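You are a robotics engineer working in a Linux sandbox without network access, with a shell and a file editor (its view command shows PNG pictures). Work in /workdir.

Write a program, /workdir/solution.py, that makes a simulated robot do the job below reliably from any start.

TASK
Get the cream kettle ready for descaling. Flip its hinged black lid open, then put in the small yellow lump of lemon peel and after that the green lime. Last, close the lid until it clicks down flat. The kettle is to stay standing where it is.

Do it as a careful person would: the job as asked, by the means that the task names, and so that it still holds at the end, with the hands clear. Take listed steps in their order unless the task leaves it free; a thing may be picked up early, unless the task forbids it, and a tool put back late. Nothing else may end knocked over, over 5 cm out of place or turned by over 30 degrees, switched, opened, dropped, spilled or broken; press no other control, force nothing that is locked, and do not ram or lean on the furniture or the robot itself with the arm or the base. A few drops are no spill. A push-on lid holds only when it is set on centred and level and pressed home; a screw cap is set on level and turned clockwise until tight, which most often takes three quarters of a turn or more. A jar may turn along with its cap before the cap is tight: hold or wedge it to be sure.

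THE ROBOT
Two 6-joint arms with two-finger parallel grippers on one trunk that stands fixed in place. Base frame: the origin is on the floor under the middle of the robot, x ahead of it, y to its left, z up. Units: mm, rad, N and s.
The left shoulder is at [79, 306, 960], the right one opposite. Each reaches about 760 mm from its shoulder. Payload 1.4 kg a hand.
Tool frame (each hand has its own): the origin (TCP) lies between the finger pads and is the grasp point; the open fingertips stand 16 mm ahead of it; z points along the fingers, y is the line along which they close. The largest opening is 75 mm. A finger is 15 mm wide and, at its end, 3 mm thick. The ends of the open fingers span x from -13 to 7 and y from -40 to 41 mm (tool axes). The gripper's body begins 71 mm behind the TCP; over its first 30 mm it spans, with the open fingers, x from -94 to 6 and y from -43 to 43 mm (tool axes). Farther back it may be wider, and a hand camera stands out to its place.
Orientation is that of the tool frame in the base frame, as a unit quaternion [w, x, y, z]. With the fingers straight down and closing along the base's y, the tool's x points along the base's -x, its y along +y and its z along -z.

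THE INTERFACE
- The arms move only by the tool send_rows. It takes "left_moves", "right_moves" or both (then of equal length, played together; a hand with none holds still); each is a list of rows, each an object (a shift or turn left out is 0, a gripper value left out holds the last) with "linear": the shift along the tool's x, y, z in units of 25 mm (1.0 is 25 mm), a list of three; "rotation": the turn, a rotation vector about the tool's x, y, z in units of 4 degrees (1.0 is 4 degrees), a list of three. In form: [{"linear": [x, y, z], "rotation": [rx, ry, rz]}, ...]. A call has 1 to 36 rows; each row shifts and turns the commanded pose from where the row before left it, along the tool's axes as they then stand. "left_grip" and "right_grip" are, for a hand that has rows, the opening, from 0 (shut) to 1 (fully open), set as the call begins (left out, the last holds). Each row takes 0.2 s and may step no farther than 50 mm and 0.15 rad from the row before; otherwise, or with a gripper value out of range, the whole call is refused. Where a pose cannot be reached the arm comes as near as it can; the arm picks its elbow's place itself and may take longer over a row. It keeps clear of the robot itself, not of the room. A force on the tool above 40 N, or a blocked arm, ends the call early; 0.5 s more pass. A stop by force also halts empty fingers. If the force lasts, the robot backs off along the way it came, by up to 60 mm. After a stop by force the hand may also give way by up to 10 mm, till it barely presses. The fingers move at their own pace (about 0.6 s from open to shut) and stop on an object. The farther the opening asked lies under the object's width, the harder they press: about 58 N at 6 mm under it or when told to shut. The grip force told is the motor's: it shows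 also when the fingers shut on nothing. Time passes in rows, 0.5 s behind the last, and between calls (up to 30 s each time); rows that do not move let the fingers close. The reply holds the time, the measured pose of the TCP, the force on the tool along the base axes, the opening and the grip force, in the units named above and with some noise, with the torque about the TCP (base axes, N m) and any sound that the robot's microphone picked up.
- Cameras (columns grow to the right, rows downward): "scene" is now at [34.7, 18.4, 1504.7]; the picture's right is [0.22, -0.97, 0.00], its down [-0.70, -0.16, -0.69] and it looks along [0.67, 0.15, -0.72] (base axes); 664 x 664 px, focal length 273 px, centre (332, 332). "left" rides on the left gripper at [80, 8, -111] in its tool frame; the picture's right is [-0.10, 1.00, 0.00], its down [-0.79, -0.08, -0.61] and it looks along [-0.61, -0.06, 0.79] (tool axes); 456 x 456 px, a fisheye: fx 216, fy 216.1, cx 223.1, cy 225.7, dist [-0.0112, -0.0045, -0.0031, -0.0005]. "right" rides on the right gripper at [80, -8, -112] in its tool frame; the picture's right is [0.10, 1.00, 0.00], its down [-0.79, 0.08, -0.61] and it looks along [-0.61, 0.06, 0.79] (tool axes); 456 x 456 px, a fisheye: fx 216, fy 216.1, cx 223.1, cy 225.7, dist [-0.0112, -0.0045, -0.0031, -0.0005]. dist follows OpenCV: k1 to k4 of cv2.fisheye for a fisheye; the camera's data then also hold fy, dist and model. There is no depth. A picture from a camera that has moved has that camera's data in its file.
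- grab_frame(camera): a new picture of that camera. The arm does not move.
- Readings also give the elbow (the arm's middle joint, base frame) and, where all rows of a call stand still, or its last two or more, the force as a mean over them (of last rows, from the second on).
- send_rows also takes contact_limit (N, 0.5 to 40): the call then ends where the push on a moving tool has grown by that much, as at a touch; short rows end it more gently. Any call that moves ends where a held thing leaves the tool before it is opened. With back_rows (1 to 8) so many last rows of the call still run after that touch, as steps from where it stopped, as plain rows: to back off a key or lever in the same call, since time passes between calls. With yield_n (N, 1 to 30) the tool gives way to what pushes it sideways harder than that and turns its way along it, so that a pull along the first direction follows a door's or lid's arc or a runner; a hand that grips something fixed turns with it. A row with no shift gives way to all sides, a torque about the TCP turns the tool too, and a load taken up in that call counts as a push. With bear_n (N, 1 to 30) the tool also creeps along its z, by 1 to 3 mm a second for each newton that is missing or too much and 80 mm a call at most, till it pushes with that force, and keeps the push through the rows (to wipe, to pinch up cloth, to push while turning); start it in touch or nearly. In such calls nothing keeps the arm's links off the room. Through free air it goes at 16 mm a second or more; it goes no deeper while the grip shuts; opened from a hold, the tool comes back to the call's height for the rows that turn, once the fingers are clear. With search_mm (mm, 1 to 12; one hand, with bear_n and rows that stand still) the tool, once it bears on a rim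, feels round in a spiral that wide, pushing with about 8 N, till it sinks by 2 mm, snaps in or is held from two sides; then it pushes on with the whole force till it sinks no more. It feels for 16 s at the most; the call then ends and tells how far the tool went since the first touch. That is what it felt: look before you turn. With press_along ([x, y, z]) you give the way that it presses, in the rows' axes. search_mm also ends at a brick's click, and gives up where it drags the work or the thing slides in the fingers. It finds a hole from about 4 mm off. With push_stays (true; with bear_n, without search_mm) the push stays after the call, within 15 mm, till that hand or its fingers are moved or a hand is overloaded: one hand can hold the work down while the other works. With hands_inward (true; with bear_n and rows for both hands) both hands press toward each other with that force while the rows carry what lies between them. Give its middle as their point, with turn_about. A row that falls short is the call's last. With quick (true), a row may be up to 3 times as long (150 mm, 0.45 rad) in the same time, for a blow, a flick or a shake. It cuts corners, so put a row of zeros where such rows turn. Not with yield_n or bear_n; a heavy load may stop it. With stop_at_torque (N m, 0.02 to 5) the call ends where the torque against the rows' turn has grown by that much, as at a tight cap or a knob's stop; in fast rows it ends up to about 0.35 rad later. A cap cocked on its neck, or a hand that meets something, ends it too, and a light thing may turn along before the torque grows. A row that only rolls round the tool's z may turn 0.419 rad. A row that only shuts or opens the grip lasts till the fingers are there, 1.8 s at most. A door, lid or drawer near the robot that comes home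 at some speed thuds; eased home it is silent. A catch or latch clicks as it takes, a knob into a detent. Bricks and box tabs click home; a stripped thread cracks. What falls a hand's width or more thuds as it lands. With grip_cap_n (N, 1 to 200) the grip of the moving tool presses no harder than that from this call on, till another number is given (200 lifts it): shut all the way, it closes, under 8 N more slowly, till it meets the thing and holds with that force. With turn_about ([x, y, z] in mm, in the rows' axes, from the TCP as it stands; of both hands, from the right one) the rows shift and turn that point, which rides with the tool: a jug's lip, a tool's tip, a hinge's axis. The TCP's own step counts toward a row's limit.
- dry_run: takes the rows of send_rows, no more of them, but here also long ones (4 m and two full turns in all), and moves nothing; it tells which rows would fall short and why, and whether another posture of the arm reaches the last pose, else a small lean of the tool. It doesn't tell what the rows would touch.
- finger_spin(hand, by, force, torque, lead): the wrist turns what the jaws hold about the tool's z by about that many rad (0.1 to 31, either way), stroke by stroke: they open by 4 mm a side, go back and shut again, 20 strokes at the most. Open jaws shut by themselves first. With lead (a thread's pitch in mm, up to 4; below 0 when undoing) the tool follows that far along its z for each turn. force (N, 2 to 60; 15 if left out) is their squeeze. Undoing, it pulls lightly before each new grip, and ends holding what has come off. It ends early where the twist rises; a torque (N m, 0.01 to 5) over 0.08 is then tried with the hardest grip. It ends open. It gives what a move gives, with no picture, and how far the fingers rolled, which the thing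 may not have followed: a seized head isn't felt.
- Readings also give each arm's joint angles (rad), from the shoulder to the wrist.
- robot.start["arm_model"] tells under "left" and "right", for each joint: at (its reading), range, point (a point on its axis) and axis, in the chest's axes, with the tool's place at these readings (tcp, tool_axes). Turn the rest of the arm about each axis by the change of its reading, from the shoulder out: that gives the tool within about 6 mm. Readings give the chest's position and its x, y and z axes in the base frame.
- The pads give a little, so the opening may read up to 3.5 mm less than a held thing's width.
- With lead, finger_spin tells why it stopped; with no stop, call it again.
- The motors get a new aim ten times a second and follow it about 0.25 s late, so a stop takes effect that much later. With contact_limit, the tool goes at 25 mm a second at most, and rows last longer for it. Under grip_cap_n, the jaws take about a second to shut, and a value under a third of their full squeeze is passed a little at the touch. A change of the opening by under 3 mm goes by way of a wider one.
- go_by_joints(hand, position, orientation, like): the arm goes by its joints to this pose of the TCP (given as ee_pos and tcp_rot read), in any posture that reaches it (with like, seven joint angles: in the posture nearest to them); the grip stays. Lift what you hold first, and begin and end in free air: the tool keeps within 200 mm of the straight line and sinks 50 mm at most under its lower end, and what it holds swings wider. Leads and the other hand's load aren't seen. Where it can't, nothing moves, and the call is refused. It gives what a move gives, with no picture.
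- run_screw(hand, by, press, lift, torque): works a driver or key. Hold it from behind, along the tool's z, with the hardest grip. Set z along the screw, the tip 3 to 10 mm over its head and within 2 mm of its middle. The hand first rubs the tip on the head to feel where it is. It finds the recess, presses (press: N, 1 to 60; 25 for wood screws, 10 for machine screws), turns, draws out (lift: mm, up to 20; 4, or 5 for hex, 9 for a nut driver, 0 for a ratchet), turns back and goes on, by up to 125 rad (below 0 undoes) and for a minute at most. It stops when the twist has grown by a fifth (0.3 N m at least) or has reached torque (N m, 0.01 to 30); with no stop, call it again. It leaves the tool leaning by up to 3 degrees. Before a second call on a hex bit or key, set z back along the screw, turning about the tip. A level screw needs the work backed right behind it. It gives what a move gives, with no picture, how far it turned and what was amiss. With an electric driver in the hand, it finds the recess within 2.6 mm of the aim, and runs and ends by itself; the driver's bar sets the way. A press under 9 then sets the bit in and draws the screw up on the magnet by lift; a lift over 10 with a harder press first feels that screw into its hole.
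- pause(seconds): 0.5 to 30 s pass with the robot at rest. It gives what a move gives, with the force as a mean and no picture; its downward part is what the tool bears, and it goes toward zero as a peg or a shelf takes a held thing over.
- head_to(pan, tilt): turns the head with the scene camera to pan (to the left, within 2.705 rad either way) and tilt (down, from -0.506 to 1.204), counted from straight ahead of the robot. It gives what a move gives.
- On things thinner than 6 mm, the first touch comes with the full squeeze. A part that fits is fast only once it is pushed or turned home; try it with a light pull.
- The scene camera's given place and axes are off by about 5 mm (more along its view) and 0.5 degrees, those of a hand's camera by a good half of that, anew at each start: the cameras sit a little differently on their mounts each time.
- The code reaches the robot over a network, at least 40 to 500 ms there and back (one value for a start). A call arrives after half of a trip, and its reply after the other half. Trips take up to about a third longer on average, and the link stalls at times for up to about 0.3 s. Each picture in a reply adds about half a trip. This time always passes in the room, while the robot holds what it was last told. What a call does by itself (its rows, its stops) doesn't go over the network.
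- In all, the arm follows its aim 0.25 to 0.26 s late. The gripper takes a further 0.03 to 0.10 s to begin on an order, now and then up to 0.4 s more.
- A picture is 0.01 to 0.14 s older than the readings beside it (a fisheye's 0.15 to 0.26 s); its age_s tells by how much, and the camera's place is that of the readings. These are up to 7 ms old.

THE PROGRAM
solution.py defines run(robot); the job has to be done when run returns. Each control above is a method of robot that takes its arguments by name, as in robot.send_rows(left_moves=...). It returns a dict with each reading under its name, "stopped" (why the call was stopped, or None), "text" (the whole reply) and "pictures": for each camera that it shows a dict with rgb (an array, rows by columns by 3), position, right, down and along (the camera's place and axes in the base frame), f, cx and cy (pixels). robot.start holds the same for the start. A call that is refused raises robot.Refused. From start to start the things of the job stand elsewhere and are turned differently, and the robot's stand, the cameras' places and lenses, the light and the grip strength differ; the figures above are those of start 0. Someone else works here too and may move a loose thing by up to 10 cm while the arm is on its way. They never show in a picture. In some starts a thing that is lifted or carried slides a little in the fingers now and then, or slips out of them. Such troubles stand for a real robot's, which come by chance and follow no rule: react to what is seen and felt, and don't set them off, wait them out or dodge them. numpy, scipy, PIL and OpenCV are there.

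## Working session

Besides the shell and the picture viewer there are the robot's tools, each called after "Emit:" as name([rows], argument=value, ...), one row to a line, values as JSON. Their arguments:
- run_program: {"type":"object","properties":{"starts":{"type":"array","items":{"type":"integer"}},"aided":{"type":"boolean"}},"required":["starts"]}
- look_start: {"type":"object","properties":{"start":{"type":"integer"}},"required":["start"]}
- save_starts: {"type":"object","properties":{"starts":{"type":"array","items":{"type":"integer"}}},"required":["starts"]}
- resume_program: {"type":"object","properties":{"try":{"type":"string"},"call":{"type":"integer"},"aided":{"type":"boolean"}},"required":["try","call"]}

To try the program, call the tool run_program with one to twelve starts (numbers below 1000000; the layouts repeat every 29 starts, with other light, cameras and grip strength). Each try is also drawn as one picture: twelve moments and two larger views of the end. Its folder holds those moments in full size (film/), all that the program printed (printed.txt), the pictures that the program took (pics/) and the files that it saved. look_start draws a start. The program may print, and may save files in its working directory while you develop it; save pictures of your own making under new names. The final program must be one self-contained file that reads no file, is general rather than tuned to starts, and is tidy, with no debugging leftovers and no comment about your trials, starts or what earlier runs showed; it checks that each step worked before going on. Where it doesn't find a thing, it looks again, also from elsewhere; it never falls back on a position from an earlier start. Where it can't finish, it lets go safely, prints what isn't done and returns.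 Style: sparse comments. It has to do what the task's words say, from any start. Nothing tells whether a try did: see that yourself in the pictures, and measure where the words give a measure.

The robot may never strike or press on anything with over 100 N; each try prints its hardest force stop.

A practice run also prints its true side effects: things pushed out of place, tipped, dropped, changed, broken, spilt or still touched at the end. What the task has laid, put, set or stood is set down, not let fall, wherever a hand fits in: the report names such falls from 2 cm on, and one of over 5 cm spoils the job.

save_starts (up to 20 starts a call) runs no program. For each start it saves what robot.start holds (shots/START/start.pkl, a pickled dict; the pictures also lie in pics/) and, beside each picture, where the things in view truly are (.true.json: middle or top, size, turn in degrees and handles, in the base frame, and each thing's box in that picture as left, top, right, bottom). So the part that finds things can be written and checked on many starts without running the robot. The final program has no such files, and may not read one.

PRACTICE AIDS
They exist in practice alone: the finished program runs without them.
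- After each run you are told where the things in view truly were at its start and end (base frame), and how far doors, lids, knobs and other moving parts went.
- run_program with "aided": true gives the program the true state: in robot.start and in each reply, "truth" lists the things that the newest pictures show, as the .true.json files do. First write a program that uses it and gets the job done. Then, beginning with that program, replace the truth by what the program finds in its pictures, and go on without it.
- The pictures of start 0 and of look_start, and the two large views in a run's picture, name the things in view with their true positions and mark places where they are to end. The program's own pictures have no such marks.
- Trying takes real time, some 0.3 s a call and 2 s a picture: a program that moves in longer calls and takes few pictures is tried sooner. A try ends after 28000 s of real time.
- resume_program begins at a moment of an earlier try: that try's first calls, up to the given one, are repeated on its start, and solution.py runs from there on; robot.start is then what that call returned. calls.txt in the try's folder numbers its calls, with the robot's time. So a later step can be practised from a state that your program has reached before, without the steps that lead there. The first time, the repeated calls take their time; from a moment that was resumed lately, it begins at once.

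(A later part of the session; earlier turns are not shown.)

```bash
cd /workdir && cat src/b2_things.py && cat dev/hook.py && cat dev/lg.py dev/ed.py
```

```text
# ---------------------------------------------------------------- seeing the small things

PEEL, LIME, CARROT = "lemon peel", "lime", "carrot end"
SIZES = {PEEL: (32.0, 32.0, 22.0), LIME: (59.0, 48.0, 46.0), CARROT: (32.0, 32.0, 22.0)}
# A thing's place is the middle of its outline, this high over the counter.
WAIST = {PEEL: 7.5, LIME: 23.0, CARROT: 7.5}
GREEN_TO_RED = {PEEL: 0.89, LIME: 1.22, CARROT: 0.56}
SPINNER_TOP = COUNTER + 150


class Thing:
    def __init__(self, name, centre, yaw=0.0):
        self.name, self.size, self.centre, self.yaw = name, np.array(SIZES[name]), np.asarray(centre, float), yaw


class Blob:
    """A patch of orange, yellow or lime green, taken for an ellipse."""

    def __init__(self, picture, outline, colour):
        self.eye = picture.position
        rays = picture.rays(outline)
        ahead = unit(rays.mean(0))
        across = unit(np.cross(ahead, UP + [1e-3, 0, 0]))
        plane = np.array([across, np.cross(ahead, across)])
        m = cv2.moments((1000 * rays @ plane.T / (rays @ ahead)[:, None]).astype(np.float32))
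        area = max(m["m00"], 1e-6)
        squares, ways = np.linalg.eigh(np.array([[m["mu20"], m["mu11"]], [m["mu11"], m["mu02"]]]) / area)
        self.minor, self.major = np.arctan(np.maximum(np.sqrt(np.abs(squares)) / 500, 1e-4))
        self.width = np.ptp(np.arcsin(rays @ across)) / 2
        self.ray = unit(ahead + np.array([m["m10"], m["m01"]]) / area / 1000 @ plane)
        lengthwise = np.cross(np.cross(ways[:, 1] @ plane, self.ray), UP)
        self.yaw = np.arctan2(lengthwise[1], lengthwise[0])

        surround = sample(picture.balanced, outline + 3.5 * unit(outline - outline.mean(0)))
        light = (surround.mean(-1) > 0.35 * picture.white) & (surround.min(-1) > 0.6 * surround.max(-1))
        self.on_light = light.mean()
        red, green, blue = colour / (np.median(surround[light], 0) if self.on_light > 0.3 else 1)
        self.green_to_red, self.vividness = green / red, 1 - blue / max(red, green)

    def distance(self, name):
        return 23.5 / np.sin(self.minor) if name == LIME else 15.3 / np.sin(self.width)

    def by_size(self, name):
        return self.eye + self.ray * self.distance(name)

    def abreast(self, point):
        return self.eye + self.ray * norm(point - self.eye)

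    def on_counter(self, name):
        return self.eye + self.ray * (COUNTER + WAIST[name] - self.eye[2]) / min(self.ray[2], -1e-3)

    def doubt(self, name, centre):
        """How ill the patch suits that thing at that place. Strong light pales a colour and evens its red and green."""
        paled = np.clip((0.62 - self.vividness) / 0.3, 0, 1)
        expected = GREEN_TO_RED[name] + paled * (1.05 - GREEN_TO_RED[name]) * (0.4 if name == CARROT else 0.8)
        scale = np.log(norm(centre - self.eye) / self.distance(name))
        return ((np.log(self.green_to_red / expected) / (0.07 + 0.05 * paled)) ** 2 + (scale / (0.13 if scale > 0 else 0.22)) ** 2
                + (max(self.major / self.minor - 1.35, 0) / 0.5) ** 2 + 2 * paled + (max(0.25 - self.vividness, 0) / 0.02) ** 2)


def find_blobs(picture):
    smooth = cv2.GaussianBlur(picture.balanced, (0, 0), 0.6)
    red, green, blue = np.moveaxis(smooth, -1, 0)
    bright = np.maximum(red, green)
    chroma = bright - blue
    warm = (np.minimum(red, green) - blue > 0.1 * bright) & (bright > 0.12 * picture.white)
    blobs = []
    for level, orange in itertools.product((0.5, 0.38, 0.25), (False, True)):
        core = (warm & (chroma > level * bright) & ((green < 0.72 * red) == orange)).astype(np.uint8)
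        core = cv2.morphologyEx(cv2.morphologyEx(core, cv2.MORPH_OPEN, np.ones((2, 2)), anchor=(0, 0)), cv2.MORPH_CLOSE, np.ones((3, 3)))
        _, labels, stats, _ = cv2.connectedComponentsWithStats(core)
        for label in np.flatnonzero((stats[1:, 4] >= 14) & (stats[1:, 2:4].max(1) < 150)) + 1:
            x, y, w, h, _ = stats[label]
            corner = np.maximum([x - 6, y - 6], 0)
            window = np.s_[corner[1]:y + h + 6, corner[0]:x + w + 6]
            patch = labels[window] == label
            near = cv2.dilate(patch.astype(np.uint8), np.ones((7, 7)))
            ground = np.clip(np.median(chroma[window][near == 0]) if (near == 0).any() else 0, 4, 40)
            # The edge lies where the colour has fallen by half; it is found to a quarter of a pixel.
            over = (chroma[window] - (cv2.dilate(chroma[window], np.ones((7, 7))) + ground) / 2 - 2) * near - (1.0 - near)
            fine = cv2.resize(over.astype(np.float32), None, fx=4, fy=4, interpolation=cv2.INTER_LINEAR) > 0
            contours, _ = cv2.findContours(fine.astype(np.uint8), cv2.RETR_EXTERNAL, cv2.CHAIN_APPROX_SIMPLE)
            if contours:
                contour = max(contours, key=cv2.contourArea)
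                hull = cv2.convexHull(contour)
                if len(hull) >= 6 and cv2.contourArea(contour) > 0.7 * cv2.contourArea(hull) > 150:
                    blobs.append(Blob(picture, corner + (hull[:, 0] - 1.5) / 4, np.median(smooth[window][patch], 0)))
    return blobs


def find_things(picture, kettle):
    """The small things that lie on the counter, by name. What shows through the kettle's mouth is not among them."""
    best = {}
    for blob in find_blobs(picture):
        doubt, name = min((blob.doubt(name, blob.on_counter(name)) + 8 * max(0.8 - blob.on_light, 0), name) for name in SIZES)
        centre = blob.on_counter(name)
        nearby = 230 < centre[0] < 950 and norm(centre - kettle.foot) < 550
        inside = behind_body(kettle.to_own([centre]), kettle.to_own(blob.eye))[0]
        if nearby and not inside and blob.on_light > 0.3 and doubt < best.get(name, [9])[0]:
            best[name] = doubt, Thing(name, centre, blob.yaw)
    return {name: thing for name, (_, thing) in best.items()}


def find_posts(picture):
    """The salad spinner, known by its green lid, as a post (x, y, radius, top) to keep clear of."""
    red, green, blue = np.moveaxis(picture.balanced, -1, 0)
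    lid = ((green > 1.3 * red) & (green > 1.3 * blue) & (green > 0.2 * picture.white) & (blue > 0.55 * red)).astype(np.uint8)
    contours, _ = cv2.findContours(cv2.morphologyEx(lid, cv2.MORPH_OPEN, np.ones((3, 3))), cv2.RETR_EXTERNAL, cv2.CHAIN_APPROX_SIMPLE)
    posts = []
    for contour in contours:
        (x, y), radius = cv2.minEnclosingCircle(picture.on_level(contour[:, 0], SPINNER_TOP - 10)[:, :2].astype(np.float32))
        if 105 < radius < 200 and np.hypot(x, y) < 1300:
            posts.append((x, y, radius, SPINNER_TOP + 40))
    return posts


# ---- dev only
import pickle, time, traceback
np.set_printoptions(precision=1, suppress=True, linewidth=200)
_S = dict(truth={}, n=0, t=0, fits=[], calls=0)
def _f(x):
    if isinstance(x, (float, np.floating)): return f"{x:.2f}"
    if isinstance(x, dict): return "{" + " ".join(f"{k}={_f(v)}" for k, v in x.items()) + "}"
    if isinstance(x, (list, tuple)): return "(" + " ".join(map(_f, x)) + ")"
    if isinstance(x, np.ndarray) and x.shape == (3, 3): return _ang(x)
    if isinstance(x, Plan): return _f(vars(x))
    return str(x)
def _ang(R):
    h = np.arctan2(R[1, 2], R[0, 2]); p = -np.arcsin(R[2, 2]); L = aim(h, p).T @ R
    return "hpr" + str(np.round(np.degrees([h, p, np.arctan2(L[1, 0], L[0, 0])])).astype(int).tolist())
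_print = print
def dbg(*a):
    with open('log.txt', 'a') as f: _print(f"[{_S['calls']} {_S['t']:.0f}s]", *map(_f, a), file=f)
def print(*a): dbg('PRINT', *a); _print(*a)
def dbg_plan(p): dbg("plan", p)
def _truth():
    T = _S['truth']; o = ''
    if 'kettle' in T:
        k = T['kettle']; y = k['yaw'] * DEG
        o += f" TRUE foot {np.array(k['centre']) - [31 * np.cos(y), 31 * np.sin(y), 98]} yaw {k['yaw']:.0f}"
    if 'kettle lid' in T: o += f" lid {T['kettle lid']['now']}"
    return o
def dbg_fit(tag, fit):
    dbg(tag, f"q {fit.quality:.2f} shift {fit.x[:3]} turn {fit.x[3:6] / DEG} lid {fit.lid / DEG:.1f}" + _truth())
    if hasattr(fit, 'debug'):
        points, part, pixels, normals, miss, w = fit.debug
        im = cv2.resize(fit.picture.rgb[:, :, ::-1].astype(np.uint8), None, fx=2, fy=2)
        im[cv2.resize(fit.picture.usable, None, fx=2, fy=2) == 0, 0] = 120
        for p, m, ww in zip(pixels, miss, w):
            cv2.circle(im, tuple(int(v) for v in np.round(2 * p + .5)), 1, (0, 255, 0) if abs(m) < 1.3 and ww > .3 else (0, 0, 255), -1)
        if fit.picture.dist is None:
            c = (2 * pixels.mean(0)).astype(int); im = im[max(c[1] - 250, 0):c[1] + 250, max(c[0] - 250, 0):c[0] + 250]
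        else: im = im[::-1, ::-1]
        cv2.imwrite(f"fit_{_S['calls']:03d}.jpg", im)
    _S['fits'].append(dict(call=_S['calls'], tag=tag, kettle=(fit.kettle.foot, fit.kettle.yaw, fit.kettle.lid), pivot=fit.pivot, x=fit.x, spread=fit.spread,
                           data=_S['pic'], usable=np.packbits(fit.picture.usable), truth=dict(_S['truth']), quality=fit.quality))
def dbg_room(r):
    dbg("room", r.kettle.foot, f"yaw {r.kettle.yaw / DEG:.1f}", {n: (t.centre, _S['truth'].get(n, {}).get('centre')) for n, t in r.things.items()})
def dbg_joints(arm, reply):
    _S.setdefault('joints', []).append((_S['calls'], arm.side, inverse(arm.side, *arm.command)[0], inverse(arm.side, *arm.reading)[0], np.array(reply[arm.side + '_joint angles']), arm.command, arm.reading, np.array(reply[arm.side + '_force'])))
def dbg_look(arm, tag):
    if LOOKS: arm.robot.grab_frame(camera=arm.side); dbg(tag, _truth())
class _Spy:
    def __init__(s, r): s.r = r; s.start = r.start; s.Refused = r.Refused
    def __getattr__(s, name):
        def call(**k):
            o = getattr(s.r, name)(**k); _S['calls'] += 1; _S['t'] = o.get('time', _S['t'])
            if o.get('pictures'):
                _S['pic'] = list(o['pictures'].values())[0]
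                for t in o.get('truth') or []: _S['truth'][t['name']] = t
            odd = [key for key in o if 'reach' in key]
            if name == 'send_rows':
                side = 'left' if 'left_moves' in k else 'right'
                if VERBOSE or o['stopped'] or odd or o.get('heard') or side + '_grip' in k:
                    dbg('  ', side, len(k[side + '_moves']), 'rows', np.array(o[side + '_ee_pos']), 'F', np.array(o[side + '_force']), 'w', o[side + '_grip_width'], o.get('heard') or '', o['stopped'] or '', odd or '')
            return o
        return call
_run = run
def run(robot):
    t0 = time.process_time()
    try: _run(_Spy(robot))
    except Exception: print(traceback.format_exc())
    finally:
        pickle.dump(_S['fits'], open('fits.pkl', 'wb')); pickle.dump(_S.get('joints'), open('joints.pkl', 'wb')); print('cpu', round(time.process_time() - t0), 'calls', _S['calls'], 'time', _S['t'])
import sys,re
# lg.py run [pattern]: log with the truth shown only when it changes
pat=sys.argv[2] if len(sys.argv)>2 else '.'
last=None
for l in open(f'/workdir/runs/{sys.argv[1]}/log.txt'):
    l=l.rstrip();m=re.search(r' TRUE foot (.*yaw \S+)( lid \S+)?',l);ch=False
    if m:
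        ch=m.group(1)!=last;last=m.group(1)
        l=l[:m.start()]+(' TRUE '+m.group(1) if ch else '')+(' T'+m.group(2).strip() if m.group(2) else '')
    if ' mount ' in l or ' room ' in l and 'room' not in pat: continue
    if ch or re.search(pat,l): print(re.sub(r'\s+',' ',l)[:200])
def sub(f,a,b,n=1):
    f='/workdir/'+f;s=open(f).read();assert s.count(a)>=1,(f,a);open(f,'w').write(s.replace(a,b) if n==0 else s.replace(a,b,n))
```

```bash
cd /workdir && python3 dev/lg.py 033_start124 | sed -n '1,200p' | cut -c1-190 | grep -n -A45 "fetch lime" | head -110
```

```text
42:[44 86s] fetch lime (inf 0.91) {left=2.73 right=7.14}
43-[44 86s] plan {cost=0.91 side=right p=[ 679.7 -285.6 938.3] axes=hpr[1, 42, 0] hover=[ 635.2 -286.6 1000.4] opening=75.00}
44-[45 94s] right 18 rows [ 633. -287.8 1002.8] F [-7.4 -0.9 -2.6] w 75.10
45-[46 94s] sight fruit lime inf None None
46-[46 94s] PRINT Trouble: the lime is not where it was
47-[49 100s] survey q 0.91 shift [ 2. 2. -2.2] turn [-0.1 -0. 3. ] lid 81.5 Tlid 81.9
48:[49 100s] fetch lime (inf 0.90) {left=2.73 right=7.14}
49-[49 100s] plan {cost=0.90 side=right p=[ 679.8 -285.5 938.3] axes=hpr[1, 42, 0] hover=[ 635.2 -286.6 1000.4] opening=75.00}
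50-[50 107s] right 18 rows [ 634.9 -287. 1003.5] F [-4.8 -0.5 -1.5] w 75.10
51-[51 107s] sight fruit lime 1.21 [-22.1 -11.3 -17.4] (1.30 1.00 1.13 0.71)
52:[51 107s] fetch lime (inf 2.07) {left=2.73 right=7.14}
53-[51 107s] plan {cost=2.07 side=right p=[ 679.7 -285.8 938.4] axes=hpr[1, 36, -15] hover=[ 631.1 -286.9 995.7] opening=75.00}
54-[52 109s] right 6 rows [ 654.1 -276. 1013.6] F [7.1 0.6 1.9] w 75.10
55-[53 109s] sight fruit lime 0.75 [ 4.1 -2.1 -1.3] (1.29 1.00 1.15 0.71)
56-[54 111s] settle [-1.5 -1.5 -3.1]
57-[55 112s] settle [-0.3 1.7 1.7]
58-[56 112s] sight fruit lime 4.49 [7.2 3.1 0.2] (1.25 1.00 1.05 0.71)
59-[57 114s] settle [ 1.8 0.1 -0.3]
60-[58 114s] settle [0.9 0.6 2.6]
61-[59 116s] settle [-0.3 0.2 -0.2]
62-[61 117s] sight fruit lime 5.67 [ 1. -0.6 1.7] (1.28 0.91 1.03 0.72)
63-[61 117s] at fruit [-2.6 1. -4.6] [4.8 2.4 0.7]
64-[63 120s] right 2 rows [ 692.6 -273.8 956.6] F [4.7 0.5 1.3] w 55.20
65-[65 123s] load 3 [ 2.1 -0.3 1. 29.5] 54.90
66-[65 123s] PRINT Trouble: the right hand can't bring the lime to the kettle
67-[66 125s] right 2 rows [ 641. -277.4 1001.1] F [7. 0.5 0.3] w 54.90
68-[67 127s] right 7 rows [ 586. -280.5 1055.5] F [-4.2 -0.9 -2.3] w 43.20 stopped in row 7 (right hand): the held thing left the tool; the commanded pose is now the measured one
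69-[67 127s] PRINT Trouble: the right arm was stopped: stopped in row 7 (right hand): the held thing left the tool; the commanded pose is now the measured one
70-[68 128s] right 2 rows [ 585.7 -280.6 1055.4] F [-0.7 0.1 -0.4] w 28.40
71-[72 139s] right 2 rows [ 699.8 -274.1 966.4] F [-9.2 -0.1 -1. ] w 75.20
72-[76 147s] survey q 0.90 shift [ 2.1 2. -2.2] turn [-0.1 -0. 3. ] lid 81.5 Tlid 81.9
73:[76 147s] fetch lime (inf 0.70) {left=2.73 right=inf}
74-[76 147s] plan {cost=0.70 side=right p=[ 556.7 -298.9 938.7] axes=hpr[-45, 50, 15] hover=[ 529.5 -271.6 1006.6] opening=75.00}
75-[77 153s] right 17 rows [ 542.5 -260.3 1025.3] F [-3.1 -1.3 -1.1] w 75.20
76-[78 153s] sight fruit lime 0.65 [ 0.7 -2.8 6.3] (1.11 1.00 1.15 0.69)
77-[78 153s] relay 1.99 [ 540. -124. 937.]
78-[79 157s] settle [-1. -0.6 -3.7]
79-[80 158s] settle [1.2 0.8 2.2]
80-[81 158s] sight fruit lime 0.86 [4. 3.1 1.9] (1.11 1.00 1.14 0.67)
81-[82 159s] settle [-0. -0.5 2.1]
82-[83 160s] settle [1.5 0.4 7. ]
83-[84 161s] settle [1. 0. 0.3]
84-[86 163s] sight fruit lime 1.15 [ 2.4 0.4 -0.5] (1.08 1.00 1.13 0.68)
85-[86 163s] at fruit [-2.9 -0.9 -5.5] [ 3.8 -3.8 3.3]
86-[88 167s] right 2 rows [ 566.4 -288.6 948.6] F [0.5 0. 1. ] w 45.70
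87-[90 170s] load 3 [-0.2 1.6 3. 29.5] 45.60
88-[93 179s] right 2 rows [ 547.2 -114.5 949.1] F [-0.5 0.4 1.3] w 74.80
89-[96 186s] survey q 0.91 shift [ 2. 2. -2.2] turn [-0.1 -0. 3. ] lid 81.4 Tlid 81.9
90:[96 186s] fetch lime (1.85 0.17) {left=2.73 right=inf}
91-[96 186s] plan {cost=1.85 side=left p=[ 531.3 -128.1 942.3] axes=hpr[-22, 36, 8] hover=[ 486.3 -109.9 999.6] opening=75.00}
92-[97 194s] left 30 rows [ 494.4 -107. 1005.4] F [-3.7 5. -2.2] w 74.90
93-[98 194s] sight fruit lime 3.78 [-6.3 -1. -1.5] (1.06 1.00 1.06 0.69)
94-[99 195s] settle [-0.1 -0.6 -7.2]
95-[100 196s] settle [-0.5 0.4 -0.2]
96-[101 196s] sight fruit lime 5.41 [-1.4 -1.8 -0.5] (1.05 0.91 1.04 0.67)
97-[102 198s] settle [-1. 0.5 -1. ]
98-[104 199s] sight fruit lime 6.18 [-0.3 1. -1.1] (1.07 0.91 1.03 0.71)
99-[104 199s] at fruit [-1.9 -0.7 -0.9] [ 1.4 -1.6 -0.7]
100-[105 202s] left 2 rows [ 549.1 -123.5 944. ] F [ 6. -7. 2.6] w 45.60
101-[107 205s] load 3 [ 2. -2.3 6.3 29.5] 45.60
102-[107 205s] plan {cost=2.40 side=left place=[-14. -14. 234.] axes=hpr[-66, -10, 0] opening=56.60}
103-[109 212s] sight left q 0.82 shift [-2.8 0. -2.4] turn [-0.3 0.1 0.1] lid 81.6 Tlid 81.9
104-[109 212s] learnt [0.4 0.6 2.3] [-8.5 -7.9 1.4] moved [ 2.5 -0.1 1.6] left [0.1 0. 0.1]
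105-[109 212s] load 3 [ 3.7 -2.5 7.4 29.5] 45.60
106-[110 215s] settle [-0.2 -2.5 0.9]
107-[111 215s] sight left q 0.83 shift [-1.4 -1.9 -0.5] turn [-0.3 -0.1 -0. ] lid 81.6 Tlid 81.9
108-[111 215s] learnt [0.7 0.5 2.6] [-7.1 -5.9 1.9] moved [ 1.4 2. -0.4] left [0.1 0. 0.1]
109-[111 215s] load 3 [ 3.4 -2.2 7.2 29.5] 45.60
110-[113 218s] settle [-0.6 -0.6 -2.3]
111-[114 219s] left 2 rows [ 629.1 82.1 1152.3] F [-3.1 0.4 -1.9] w 56.50 thud
112-[118 228s] survey q 0.89 shift [ 1.9 2. -2.2] turn [-0.1 -0. 3. ] lid 81.4 Tlid 81.9
113-[118 228s] close {cost=0.34 side=left hold=(1.96 0.26 0.26 1.43)} {cost=inf}
114-[119 237s] left 35 rows [ 496.1 46.5 1183.3] F [0.2 0. 3.6] w 51.60
115-[120 238s] left 2 rows [ 498.6 50.8 1176.9] F [0.2 0.3 1.8] w 51.60
116-[121 238s] sight left q 0.77 shift [0.3 5. 2. ] turn [0.3 0.6 0.7] lid 81.9 Tlid 81.9
117-[121 238s] learnt [-0. -0.1 2.4] [ -7.2 -11. -1. ] moved [-1.8 -6.5 0.1] left [ 0. -0. 0.]
118-[122 240s] settle [ 0.8 -3.1 -3.7]
119-[123 241s] settle [-1.6 0.8 2.3]
120-[124 241s] sight left q 0.85 shift [-1.1 -2.7 0.4] turn [ 0. 0. -0.1] lid 81.9 Tlid 81.9
121-[124 241s] learnt [-0.1 -0.1 2.3] [-6.1 -8.3 -1.4] moved [ 1.1 2.9 -0.2] left [ 0. -0. 0.]
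122-[125 243s] settle [ 0.1 -0.9 -0.8]
123-[126 245s] left 2 rows [ 558.2 23.8 1189.1] F [-2.4 1.1 0.5] w 23.10
124-[127 252s] left 30 rows [ 632.7 66.9 1138.5] F [-2.6 0.9 0.3] w 23.10 click
125-[127 252s] swing 0.00 [-0.1 0.2 1.8]
126-[128 253s] left 2 rows [ 632.6 66.6 1138.4] F [-4.1 1.4 -1.5] w 52.20
127-[130 255s] lid by left q 0.74 shift [ 2.2 2. -1.7] turn [ 0.1 -0.1 -1. ] lid -0.0 Tlid -0.0
128-[132 261s] survey q 0.92 shift [ 2.8 1.2 -2.6] turn [-0.1 -0. 2.6] lid -1.7 Tlid -0.0
129-[132 261s] PRINT Done: the lemon peel and the lime are in the kettle, and its lid is shut.
130-[132 261s] PRINT cpu 27 calls 132 time 260.70
```

```bash
cd /workdir && python3 dev/lg.py 033_start134 'fetch|plan|dragged|PRINT|sight fruit' | cut -c1-190 | head -70
```

```text
[6 10s] survey q 0.89 shift [ 3.2 2.4 -1.9] turn [-0. -0.1 0.6] lid -1.2 TRUE [601.8 168.5 914. ] yaw -150 Tlid -0.0
[15 30s] sight left q 0.77 shift [2.5 5.1 1.4] turn [ 0.5 0.5 -1.1] lid 80.7 TRUE [599.4 166.6 914. ] yaw -152 Tlid 80.6
[21 48s] fetch lemon peel (inf inf) {left=3.29 right=inf}
[21 48s] plan {cost=7.04 side=left p=[801.1 253.3 979. ] axes=hpr[-33, 8, 90] hover=[ 780.2 267.1 1024. ] opening=75.00 pull=[-30.1 19.8 0. ]}
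[23 54s] sight fruit lemon peel 0.06 [ 3.5 -0. 2.1] (1.02 1.00 0.91 0.70)
[26 56s] sight fruit lemon peel 0.18 [ 2.7 -6.7 -5.9] (1.04 1.00 0.90 0.70)
[30 64s] sight fruit lemon peel 0.05 [ 5.5 -2.9 0.6] (1.03 1.00 0.90 0.70)
[30 64s] dragged [-30.1 19.8 0. ] [771.3 272.2 921.5] (762.00 269.00 925.00)
[30 64s] fetch lemon peel (inf inf) {left=3.29 right=inf}
[30 64s] plan {cost=5.56 side=left p=[789.7 260.6 977.3] axes=hpr[-32, 14, 90] hover=[ 768.5 273.9 1022.3] opening=75.00 pull=[-44. 27.7 0. ]}
[32 66s] sight fruit lemon peel 0.08 [-1.1 6.6 2.7] (1.04 1.00 0.90 0.70)
[35 68s] sight fruit lemon peel 0.10 [ 1.4 -2.9 0.2] (1.02 1.00 0.91 0.69)
[40 78s] sight fruit lemon peel 0.20 [ 7.5 -4. -0.2] (1.02 1.00 0.92 0.69)
[40 78s] dragged [-44. 27.7 0. ] [737.4 292.9 921.5] (728.00 288.00 925.00)
[40 78s] fetch lemon peel (5.81 inf) {left=3.29 right=inf}
[40 78s] plan {cost=5.81 side=left p=[730.1 293.7 933.5] axes=hpr[-11, 36, 8] hover=[682.4 302.6 990.7] opening=52.00}
[42 83s] sight fruit lemon peel 0.35 [-2.7 2.1 -2.1] (1.15 1.00 0.93 0.65)
[44 85s] sight fruit lemon peel 0.11 [ 1.3 -0.2 0.4] (1.16 1.00 0.91 0.65)
[49 90s] sight fruit lemon peel 0.48 [-1.5 0.4 0.8] (1.17 0.83 0.93 0.64)
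[52 95s] plan {cost=3.33 side=left place=[ -4. 0. 333.] axes=hpr[-26, 0, 0] opening=40.90}
[63 117s] fetch lime (inf inf) {left=3.79 right=inf}
[63 117s] plan {cost=5.33 side=right p=[ 792.7 -132.3 1002.8] axes=hpr[25, 8, -90] hover=[ 770. -142.8 1047.8] opening=75.00 pull=[-25.4 -11.8 0. ]}
[65 128s] sight fruit lime 0.06 [ 2.7 -5.9 -8.8] (1.21 1.00 1.20 0.69)
[68 130s] sight fruit lime 0.04 [ 1.2 1.5 -0.8] (1.20 0.87 1.20 0.69)
[72 139s] sight fruit lime 0.16 [-9.4 7.2 -5.1] (1.19 0.94 1.25 0.68)
[72 139s] dragged [-25.4 -11.8 0. ] [ 784. -147.9 937. ] (781.00 -144.00 937.00)
[72 139s] fetch lime (inf inf) {left=3.79 right=inf}
[72 139s] plan {cost=4.04 side=right p=[ 795.2 -147.9 1003.1] axes=hpr[0, 8, 90] hover=[ 770.2 -147.8 1048.1] opening=75.00 pull=[-44. 0.1 0. ]}
[75 148s] sight fruit lime 0.05 [ 1.5 0.8 -3.4] (1.11 1.00 1.20 0.68)
[78 150s] sight fruit lime 0.38 [0.8 0.5 1.7] (1.11 0.95 1.17 0.67)
[83 160s] sight fruit lime 0.01 [-4. -3. -4.7] (1.16 0.99 1.23 0.68)
[83 160s] dragged [-44. 0.1 0. ] [ 761.5 -144.9 937. ] (759.00 -146.00 938.00)
[83 160s] fetch lime (inf 8.94) {left=3.79 right=inf}
[83 160s] plan {cost=8.94 side=right p=[ 753.9 -148. 946. ] axes=hpr[22, 24, -35] hover=[ 703.3 -169. 992.4] opening=68.00}
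[85 166s] sight fruit lime 0.26 [-8.4 0. -3.7] (1.23 0.98 1.18 0.67)
[88 170s] sight fruit lime 0.16 [3.5 0.2 2. ] (1.20 0.94 1.19 0.66)
[93 175s] sight fruit lime inf None None
[93 175s] PRINT Trouble: the lime is not where it was
[96 182s] fetch lime (inf inf) {left=3.79 right=inf}
[96 182s] plan {cost=5.68 side=right p=[ 793.5 -134.8 1002.8] axes=hpr[1, 8, 90] hover=[ 768.5 -135.1 1047.8] opening=75.00 pull=[-28. -0.4 0. ]}
[98 192s] sight fruit lime 0.01 [ 4.9 -0.2 1.6] (1.18 0.97 1.22 0.68)
[101 195s] sight fruit lime 0.01 [0.1 3.3 0.5] (1.15 0.92 1.23 0.68)
[104 202s] sight fruit lime 0.09 [-17.2 -2.3 -1.3] (1.19 0.85 1.21 0.68)
[104 202s] dragged [-28. -0.4 0. ] [ 790.7 -132.8 937. ] (787.00 -135.00 937.00)
[104 202s] fetch lime (inf inf) {left=3.79 right=inf}
[104 202s] plan {cost=4.85 side=right p=[ 798. -132.7 1003. ] axes=hpr[1, 8, 90] hover=[ 773. -133. 1048.] opening=75.00 pull=[-36. -0.6 0. ]}
[106 203s] sight fruit lime 0.00 [-0.3 0.4 0.8] (1.20 0.99 1.22 0.68)
[109 206s] sight fruit lime 0.00 [1.2 1.5 0.5] (1.17 0.78 1.22 0.67)
[112 213s] sight fruit lime 0.08 [-13.6 6.5 -3.2] (1.15 0.84 1.22 0.68)
[112 213s] dragged [-36. -0.6 0. ] [ 782.7 -139.6 937. ] (778.00 -145.00 937.00)
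[112 213s] fetch lime (inf inf) {left=3.79 right=inf}
[112 213s] plan {cost=3.72 side=right p=[ 793. -134.9 1003.1] axes=hpr[25, 8, -90] hover=[ 770.2 -145.3 1048.1] opening=75.00 pull=[-40. -18.3 0. ]}
[115 222s] sight fruit lime 0.26 [-2.6 6. -4.1] (1.16 0.93 1.26 0.69)
[118 224s] sight fruit lime 0.22 [ 1.5 -0.1 3.5] (1.14 0.84 1.26 0.68)
[123 234s] sight fruit lime 0.22 [-25.6 -14.2 -2.4] (1.15 0.73 1.22 0.67)
[123 234s] dragged [-40. -18.3 0. ] [ 784.3 -136.3 937. ] (778.00 -144.00 937.00)
[123 234s] fetch lime (inf inf) {left=3.79 right=inf}
[123 234s] plan {cost=3.86 side=right p=[ 794.6 -131.6 1003.1] axes=hpr[25, 8, -90] hover=[ 771.8 -142.1 1048.1] opening=75.00 pull=[-40. -18.4 0. ]}
[125 236s] sight fruit lime 0.27 [ 0.6 -1. -1.9] (1.16 1.00 1.27 0.69)
[128 238s] sight fruit lime 0.23 [ 1. 1. -0.1] (1.15 0.82 1.26 0.68)
[131 246s] sight fruit lime 0.19 [-11.8 -7.7 -2.8] (1.14 0.84 1.25 0.69)
[131 246s] dragged [-40. -18.4 0. ] [ 772.1 -139.7 937. ] (765.00 -145.00 937.00)
[131 246s] fetch lime (inf 10.78) {left=3.79 right=inf}
[131 246s] plan {cost=10.78 side=right p=[ 764.5 -142.9 946. ] axes=hpr[23, 24, -35] hover=[ 713.9 -164. 992.4] opening=68.00}
[133 250s] sight fruit lime 0.03 [-3. -9.6 -1.8] (1.20 0.91 1.22 0.68)
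[136 254s] sight fruit lime 0.60 [0.7 2.6 2.6] (1.20 0.94 1.16 0.68)
[139 257s] sight fruit lime 1.70 [-0.2 0.7 0.6] (1.20 0.83 1.11 0.65)
[148 279s] fetch lime (0.63 0.12) {left=3.79 right=inf}
[148 279s] plan {cost=0.63 side=left p=[548.9 -38.9 938.5] axes=hpr[-45, 46, 0] hover=[ 519.3 -9.6 1003.6] opening=75.00}
[151 289s] sight fruit lime 0.02 [-5.6 2.9 2. ] (1.22 1.00 1.22 0.68)
```

```bash
cd /workdir && for d in runs/028_* runs/029_* runs/030_* runs/033_*; do s=${d##*start}; echo -n "$(basename $d) L$((s%29)): "; grep -h " fetch " $d/log.txt | sed -E 's/.*fetch (lemon peel|lime) \(([^)]*)\) \{left=([^ ]*) right=([^}]*)\}/\1[\2|\3 \4]/; s/lemon peel/P/; s/lime/L/' | tr '\n' ' '; echo; done | cut -c1-260
```

```text
028_start101 L14: 
028_start103 L16: P[0.22 3.47|0.90 0.90] L[inf 0.34|1.26 1.26] 
028_start104 L17: P[0.07 inf|4.01 3.18] L[inf 0.29|5.73 3.72] 
028_start106 L19: P[0.00 2.31|3.39 1.87] L[inf 0.41|4.69 3.10] 
028_start107 L20: P[0.00 inf|3.29 0.97] L[inf 0.80|4.26 1.37] 
028_start108 L21: P[0.21 inf|0.90 0.97] L[inf 0.29|1.26 1.29] 
028_start27 L27: P[4.14 inf|0.95 0.90] L[inf 0.02|1.32 1.26] 
028_start5 L5: P[0.09 2.40|0.90 0.90] L[inf 0.02|1.26 1.26] 
028_start8 L8: P[0.00 inf|1.65 4.92] L[inf 0.80|2.51 7.57] L[inf 0.80|2.51 7.56] L[inf 1.41|2.52 inf] L[2.16 0.48|2.52 inf] 
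028_start93 L6: P[0.01 inf|0.99 0.90] L[inf 1.02|1.50 1.26] 
028_start98 L11: P[0.09 inf|3.72 2.13] L[inf 0.41|6.22 4.79] 
029_start101 L14: P[0.09 0.79|0.90 3.19] L[7.19 0.01|1.26 3.67] 
029_start107 L20: P[0.00 inf|3.29 0.97] L[inf 1.19|4.25 1.35] 
029_start116 L0: P[1.21 inf|1.15 0.93] L[0.07 0.14|1.89 1.27] 
029_start117 L1: P[0.18 10.12|1.35 0.90] L[inf 0.69|1.89 1.26] 
029_start118 L2: P[1.52 inf|1.13 0.92] L[0.73 0.21|1.82 1.26] 
029_start119 L3: P[0.00 8.68|0.90 2.92] L[inf 0.41|1.26 3.42] 
030_start120 L4: P[0.31 inf|0.90 0.90] L[inf 0.16|1.26 1.26] 
030_start123 L7: P[0.93 inf|1.06 3.52] L[inf 1.39|1.56 5.20] 
030_start125 L9: P[0.01 inf|3.25 0.94] L[4.44 0.34|3.98 1.29] 
030_start126 L10: P[0.08 inf|3.78 2.83] L[inf 6.01|5.78 3.75] 
030_start129 L13: P[0.23 inf|3.29 3.48] L[0.36 0.02|3.80 4.46] 
030_start131 L15: P[0.07 inf|1.50 3.58] L[inf 4.72|2.25 5.96] 
030_start138 L22: P[0.07 8.72|0.93 0.90] L[inf 2.25|1.27 1.26] 
030_start139 L23: P[1.86 inf|0.90 1.55] L[inf 6.36|1.26 2.64] 
030_start140 L24: P[0.75 inf|0.90 0.90] L[inf 0.24|1.26 1.26] 
030_start142 L26: P[0.21 inf|0.90 3.27] L[inf 0.27|1.26 3.85] 
030_start144 L28: P[0.01 inf|1.54 0.90] L[inf 1.14|2.46 1.26] 
033_start121 L5: P[0.08 2.38|0.90 0.90] L[inf 0.02|1.37 1.37] 
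033_start124 L8: P[0.01 inf|1.63 4.38] L[inf 0.91|2.73 7.14] L[inf 0.90|2.73 7.14] L[inf 2.07|2.73 7.14] L[inf 0.70|2.73 inf] L[1.85 0.17|2.73 inf] 
033_start132 L16: P[0.23 3.25|0.90 0.90] L[inf 0.43|1.26 1.26] 
033_start134 L18: P[inf inf|3.29 inf] P[inf inf|3.29 inf] P[5.81 inf|3.29 inf] L[inf inf|3.79 inf] L[inf inf|3.79 inf] L[inf 8.94|3.79 inf] L[inf inf|3.79 inf] L[inf inf|3.79 inf] L[inf inf|3.79 inf] L[inf inf|3.79 inf] L[inf 10.78|3.79 inf] L[0.63 0.12|3.79 i
033_start141 L25: P[7.45 inf|3.43 1.02] L[inf 0.16|5.07 1.55] 
033_start167 L22: P[0.07 8.85|0.93 0.90] L[inf 2.30|1.27 1.26] 
```

```bash
cd /workdir && for d in runs/02[5-9]_* runs/03[0-3]_*; do [ -f $d/log.txt ] || continue; s=${d##*start}; echo -n "$(basename $d) L$((s%29)): "; grep -h " load " $d/log.txt | grep "29.5\]" | sed -E 's/.*load [0-9]+ \[([^]]*)\] ([0-9.]+)/(\1) \2;/' | tr -s ' ' | tr '\n' ' '; grep -c "left the tool" $d/log.txt; done | cut -c1-200
```

```text
025_start27 L27: 0
026_start18 L18: ( 2.7 0. 12.4 29.5) 51.10; (-0.1 -0.6 1.3 29.5) 54.50; ( 0.6 -0.1 1.8 29.5) 54.10; ( 0.3 -0.8 1.5 29.5) 53.90; 0
026_start27 L27: 0
027_start27 L27: 0
028_start101 L14: 0
028_start103 L16: ( 1.4 2.1 0.7 29.5) 46.00; ( 2.2 1.9 1.3 29.5) 46.10; ( 1.9 2.1 1. 29.5) 46.10; 0
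028_start104 L17: ( 1.3 0.5 1.5 29.5) 44.40; ( 3.5 1.7 2.9 29.5) 44.40; ( 3.3 1.6 2.8 29.5) 44.40; 0
028_start106 L19: ( 1.6 -0.3 0.1 29.5) 44.30; ( 2.8 0.1 0.9 29.5) 44.30; ( 2.7 -0.3 0.9 29.5) 44.30; 0
028_start107 L20: ( 0.6 -0.4 2.4 29.5) 50.70; ( 1.3 -0.5 3. 29.5) 50.70; ( 1.4 -0.5 3. 29.5) 50.70; 0
028_start108 L21: (-0.6 1.5 -1. 29.5) 44.40; ( 1.1 2.2 0.2 29.5) 44.40; ( 1.5 1.6 0.5 29.5) 44.40; 0
028_start27 L27: ( 1.7 0.9 -0.4 29.5) 43.90; ( 2.6 0.8 0.2 29.5) 43.90; ( 2.8 0.8 0.4 29.5) 43.90; 0
028_start5 L5: (-1.8 0.4 4.6 29.5) 44.50; (-1.4 0.1 5. 29.5) 44.50; (-1.4 0.3 5. 29.5) 44.40; 0
028_start8 L8: (-2.3 0. -3.2 29.5) 52.30; ( 0.3 0.5 2.4 29.5) 54.10; ( 0.6 1. 10.2 29.5) 50.90; ( 0.6 1. 10.2 29.5) 50.90; ( 0.4 1. 10.1 29.5) 50.90; 0
028_start93 L6: (-0.1 -0.7 5.8 29.5) 51.00; ( 0.4 -1. 6.2 29.5) 51.00; ( 0.5 -1.2 6.2 29.5) 51.00; 0
028_start98 L11: ( 0.5 -0.5 3.1 29.5) 44.70; ( 1.7 -0.4 3.9 29.5) 44.50; ( 1.8 -0.1 4. 29.5) 44.50; 0
029_start101 L14: ( 2.1 1.2 2.2 29.5) 44.40; ( 3. 1.8 2.7 29.5) 44.70; ( 2.7 1.8 2.5 29.5) 44.70; 0
029_start107 L20: ( 2.5 -0.6 7.7 29.5) 50.40; ( 3.2 -0.4 8.1 29.5) 50.40; ( 3.3 -0.4 8.2 29.5) 50.40; 0
029_start116 L0: ( 4.1 1.7 9.3 29.5) 45.40; ( 5.8 1.4 10.3 29.5) 44.90; ( 5.8 1.4 10.3 29.5) 44.70; 0
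029_start117 L1: ( 1.4 0.6 -1. 29.5) 50.80; ( 2.5 1.7 -0.3 29.5) 50.80; ( 2. 0.9 -0.6 29.5) 50.80; 0
029_start118 L2: ( 2.1 1.5 2.2 29.5) 44.70; ( 3. 1.3 2.8 29.5) 43.90; ( 3.1 1.3 2.9 29.5) 43.90; 0
029_start119 L3: (-1.1 1.3 2.1 29.5) 47.40; (-0.5 1.2 2.6 29.5) 46.40; (-0.4 1.2 2.6 29.5) 46.40; 0
030_start120 L4: ( 0.3 1.3 3.4 29.5) 44.70; ( 1.1 1. 4. 29.5) 44.70; ( 0.9 1. 3.9 29.5) 44.70; 0
030_start123 L7: ( 3.1 -0. 3.4 29.5) 50.90; ( 4. -0.1 4. 29.5) 50.90; ( 4. 0.4 3.9 29.5) 50.90; 0
030_start125 L9: (-0.7 -0.4 1.1 29.5) 45.50; ( 1. 0.1 2.3 29.5) 44.20; ( 0.9 0.1 2.2 29.5) 44.20; 0
030_start126 L10: ( 4.8 -0.7 13.7 29.5) 47.40; ( 4.2 -0.4 13.3 29.5) 47.40; ( 4. -0.5 13.2 29.5) 47.40; 0
030_start129 L13: ( 0.2 -1.6 2.7 29.5) 47.60; ( 1.3 -1.5 3.5 29.5) 47.10; ( 1.4 -1.1 3.6 29.5) 47.10; 0
030_start131 L15: ( 0.7 -1.3 10. 29.5) 55.50; ( 0.7 -0.4 10. 29.5) 55.50; ( 0.8 -0.5 10.1 29.5) 55.50; 0
030_start138 L22: (-3.1 0.9 7. 29.5) 44.20; (-1.6 0.5 8. 29.5) 44.20; (-0.7 1.2 8.6 29.5) 44.20; 0
030_start139 L23: ( 6.5 1.1 9. 29.5) 52.20; ( 6.7 1.4 9.1 29.5) 52.20; ( 7.1 1.4 9.3 29.5) 52.20; 0
030_start140 L24: ( 2.5 1.7 0.7 29.5) 44.30; ( 1.9 1.6 0.3 29.5) 43.70; ( 1.8 1.6 0.2 29.5) 43.70; 0
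030_start142 L26: ( 0.2 2.5 4. 29.5) 47.60; ( 1.2 2.9 4.6 29.5) 47.50; ( 0.9 2.3 4.5 29.5) 47.50; 0
030_start144 L28: ( 1.5 0. 0.3 29.5) 44.80; ( 1.8 0.2 0.5 29.5) 44.10; ( 2. 0.4 0.6 29.5) 44.10; 0
031_start116 L0: ( 2. 1.4 3.8 29.5) 44.60; ( 1.4 1. 4.8 29.5) 44.50; ( 3.8 0.9 6.3 29.5) 44.10; ( 4. 1.2 6.5 29.5) 44.10; 0
031_start117 L1: ( 2. 0.9 0. 29.5) 50.70; ( 3.7 -0.5 8.4 29.5) 44.30; ( 4.5 -0.5 8.9 29.5) 44.30; ( 4.8 -1. 9.1 29.5) 44.30; 0
031_start120 L4: (-2. 1.2 3.6 29.5) 44.40; (-2.5 -0.5 3.3 29.5) 42.70; (-1.4 -0.2 4. 29.5) 42.70; (-1.2 0.2 4.1 29.5) 42.70; 0
031_start139 L23: ( 3.9 1.3 10.5 29.5) 52.60; ( 5.9 0.5 10.7 29.5) 51.20; ( 5.9 0.2 10.7 29.5) 51.20; ( 5.9 0.3 10.7 29.5) 51.20; 0
032_start134 L18: 0
032_start143 L27: (-1.2 -0.2 -0.6 29.5) 45.70; (-0.6 -0.6 -0.2 29.5) 45.50; (-0.7 -0.4 -0.3 29.5) 45.50; 0
032_start145 L0: (-4.6 1.1 1.6 29.5) 52.50; (-3.5 1.9 2.4 29.5) 52.70; (-3.2 2.5 2.6 29.5) 52.70; 0
032_start148 L3: ( 2. 1.6 0.2 29.5) 46.50; ( 2.2 1.8 0.4 29.5) 46.50; ( 2. 1.8 0.2 29.5) 46.50; 0
033_start121 L5: (-1.3 0.4 2.4 29.5) 44.40; (-1.3 0.4 2.5 29.5) 44.20; (-1.3 0.7 2.4 29.5) 43.80; 0
033_start124 L8: ( 2.1 -0.3 1. 29.5) 54.90; (-0.2 1.6 3. 29.5) 45.60; ( 2. -2.3 6.3 29.5) 45.60; ( 3.7 -2.5 7.4 29.5) 45.60; ( 3.4 -2.2 7.2 29.5) 45.60; 2
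033_start132 L16: ( 3.4 2.4 2.6 29.5) 46.70; ( 4.5 2.1 3.4 29.5) 46.70; ( 4.2 1.9 3.2 29.5) 46.70; 0
033_start134 L18: ( 3.9 -0. 6.5 29.5) 50.50; (-0.8 -0. 2.7 29.5) 52.50; (-1.7 0.3 2. 29.5) 52.10; (-1.7 0.5 2.1 29.5) 52.10; 0
033_start141 L25: (-1.8 0.2 1.2 29.5) 44.70; ( 1. 1.7 3. 29.5) 44.70; ( 0.2 1.3 2.5 29.5) 44.70; 0
033_start167 L22: (-0.8 0.5 5.7 29.5) 44.40; ( 0.1 0.5 6.3 29.5) 44.00; ( 0.2 0.3 6.4 29.5) 44.00; 0
```

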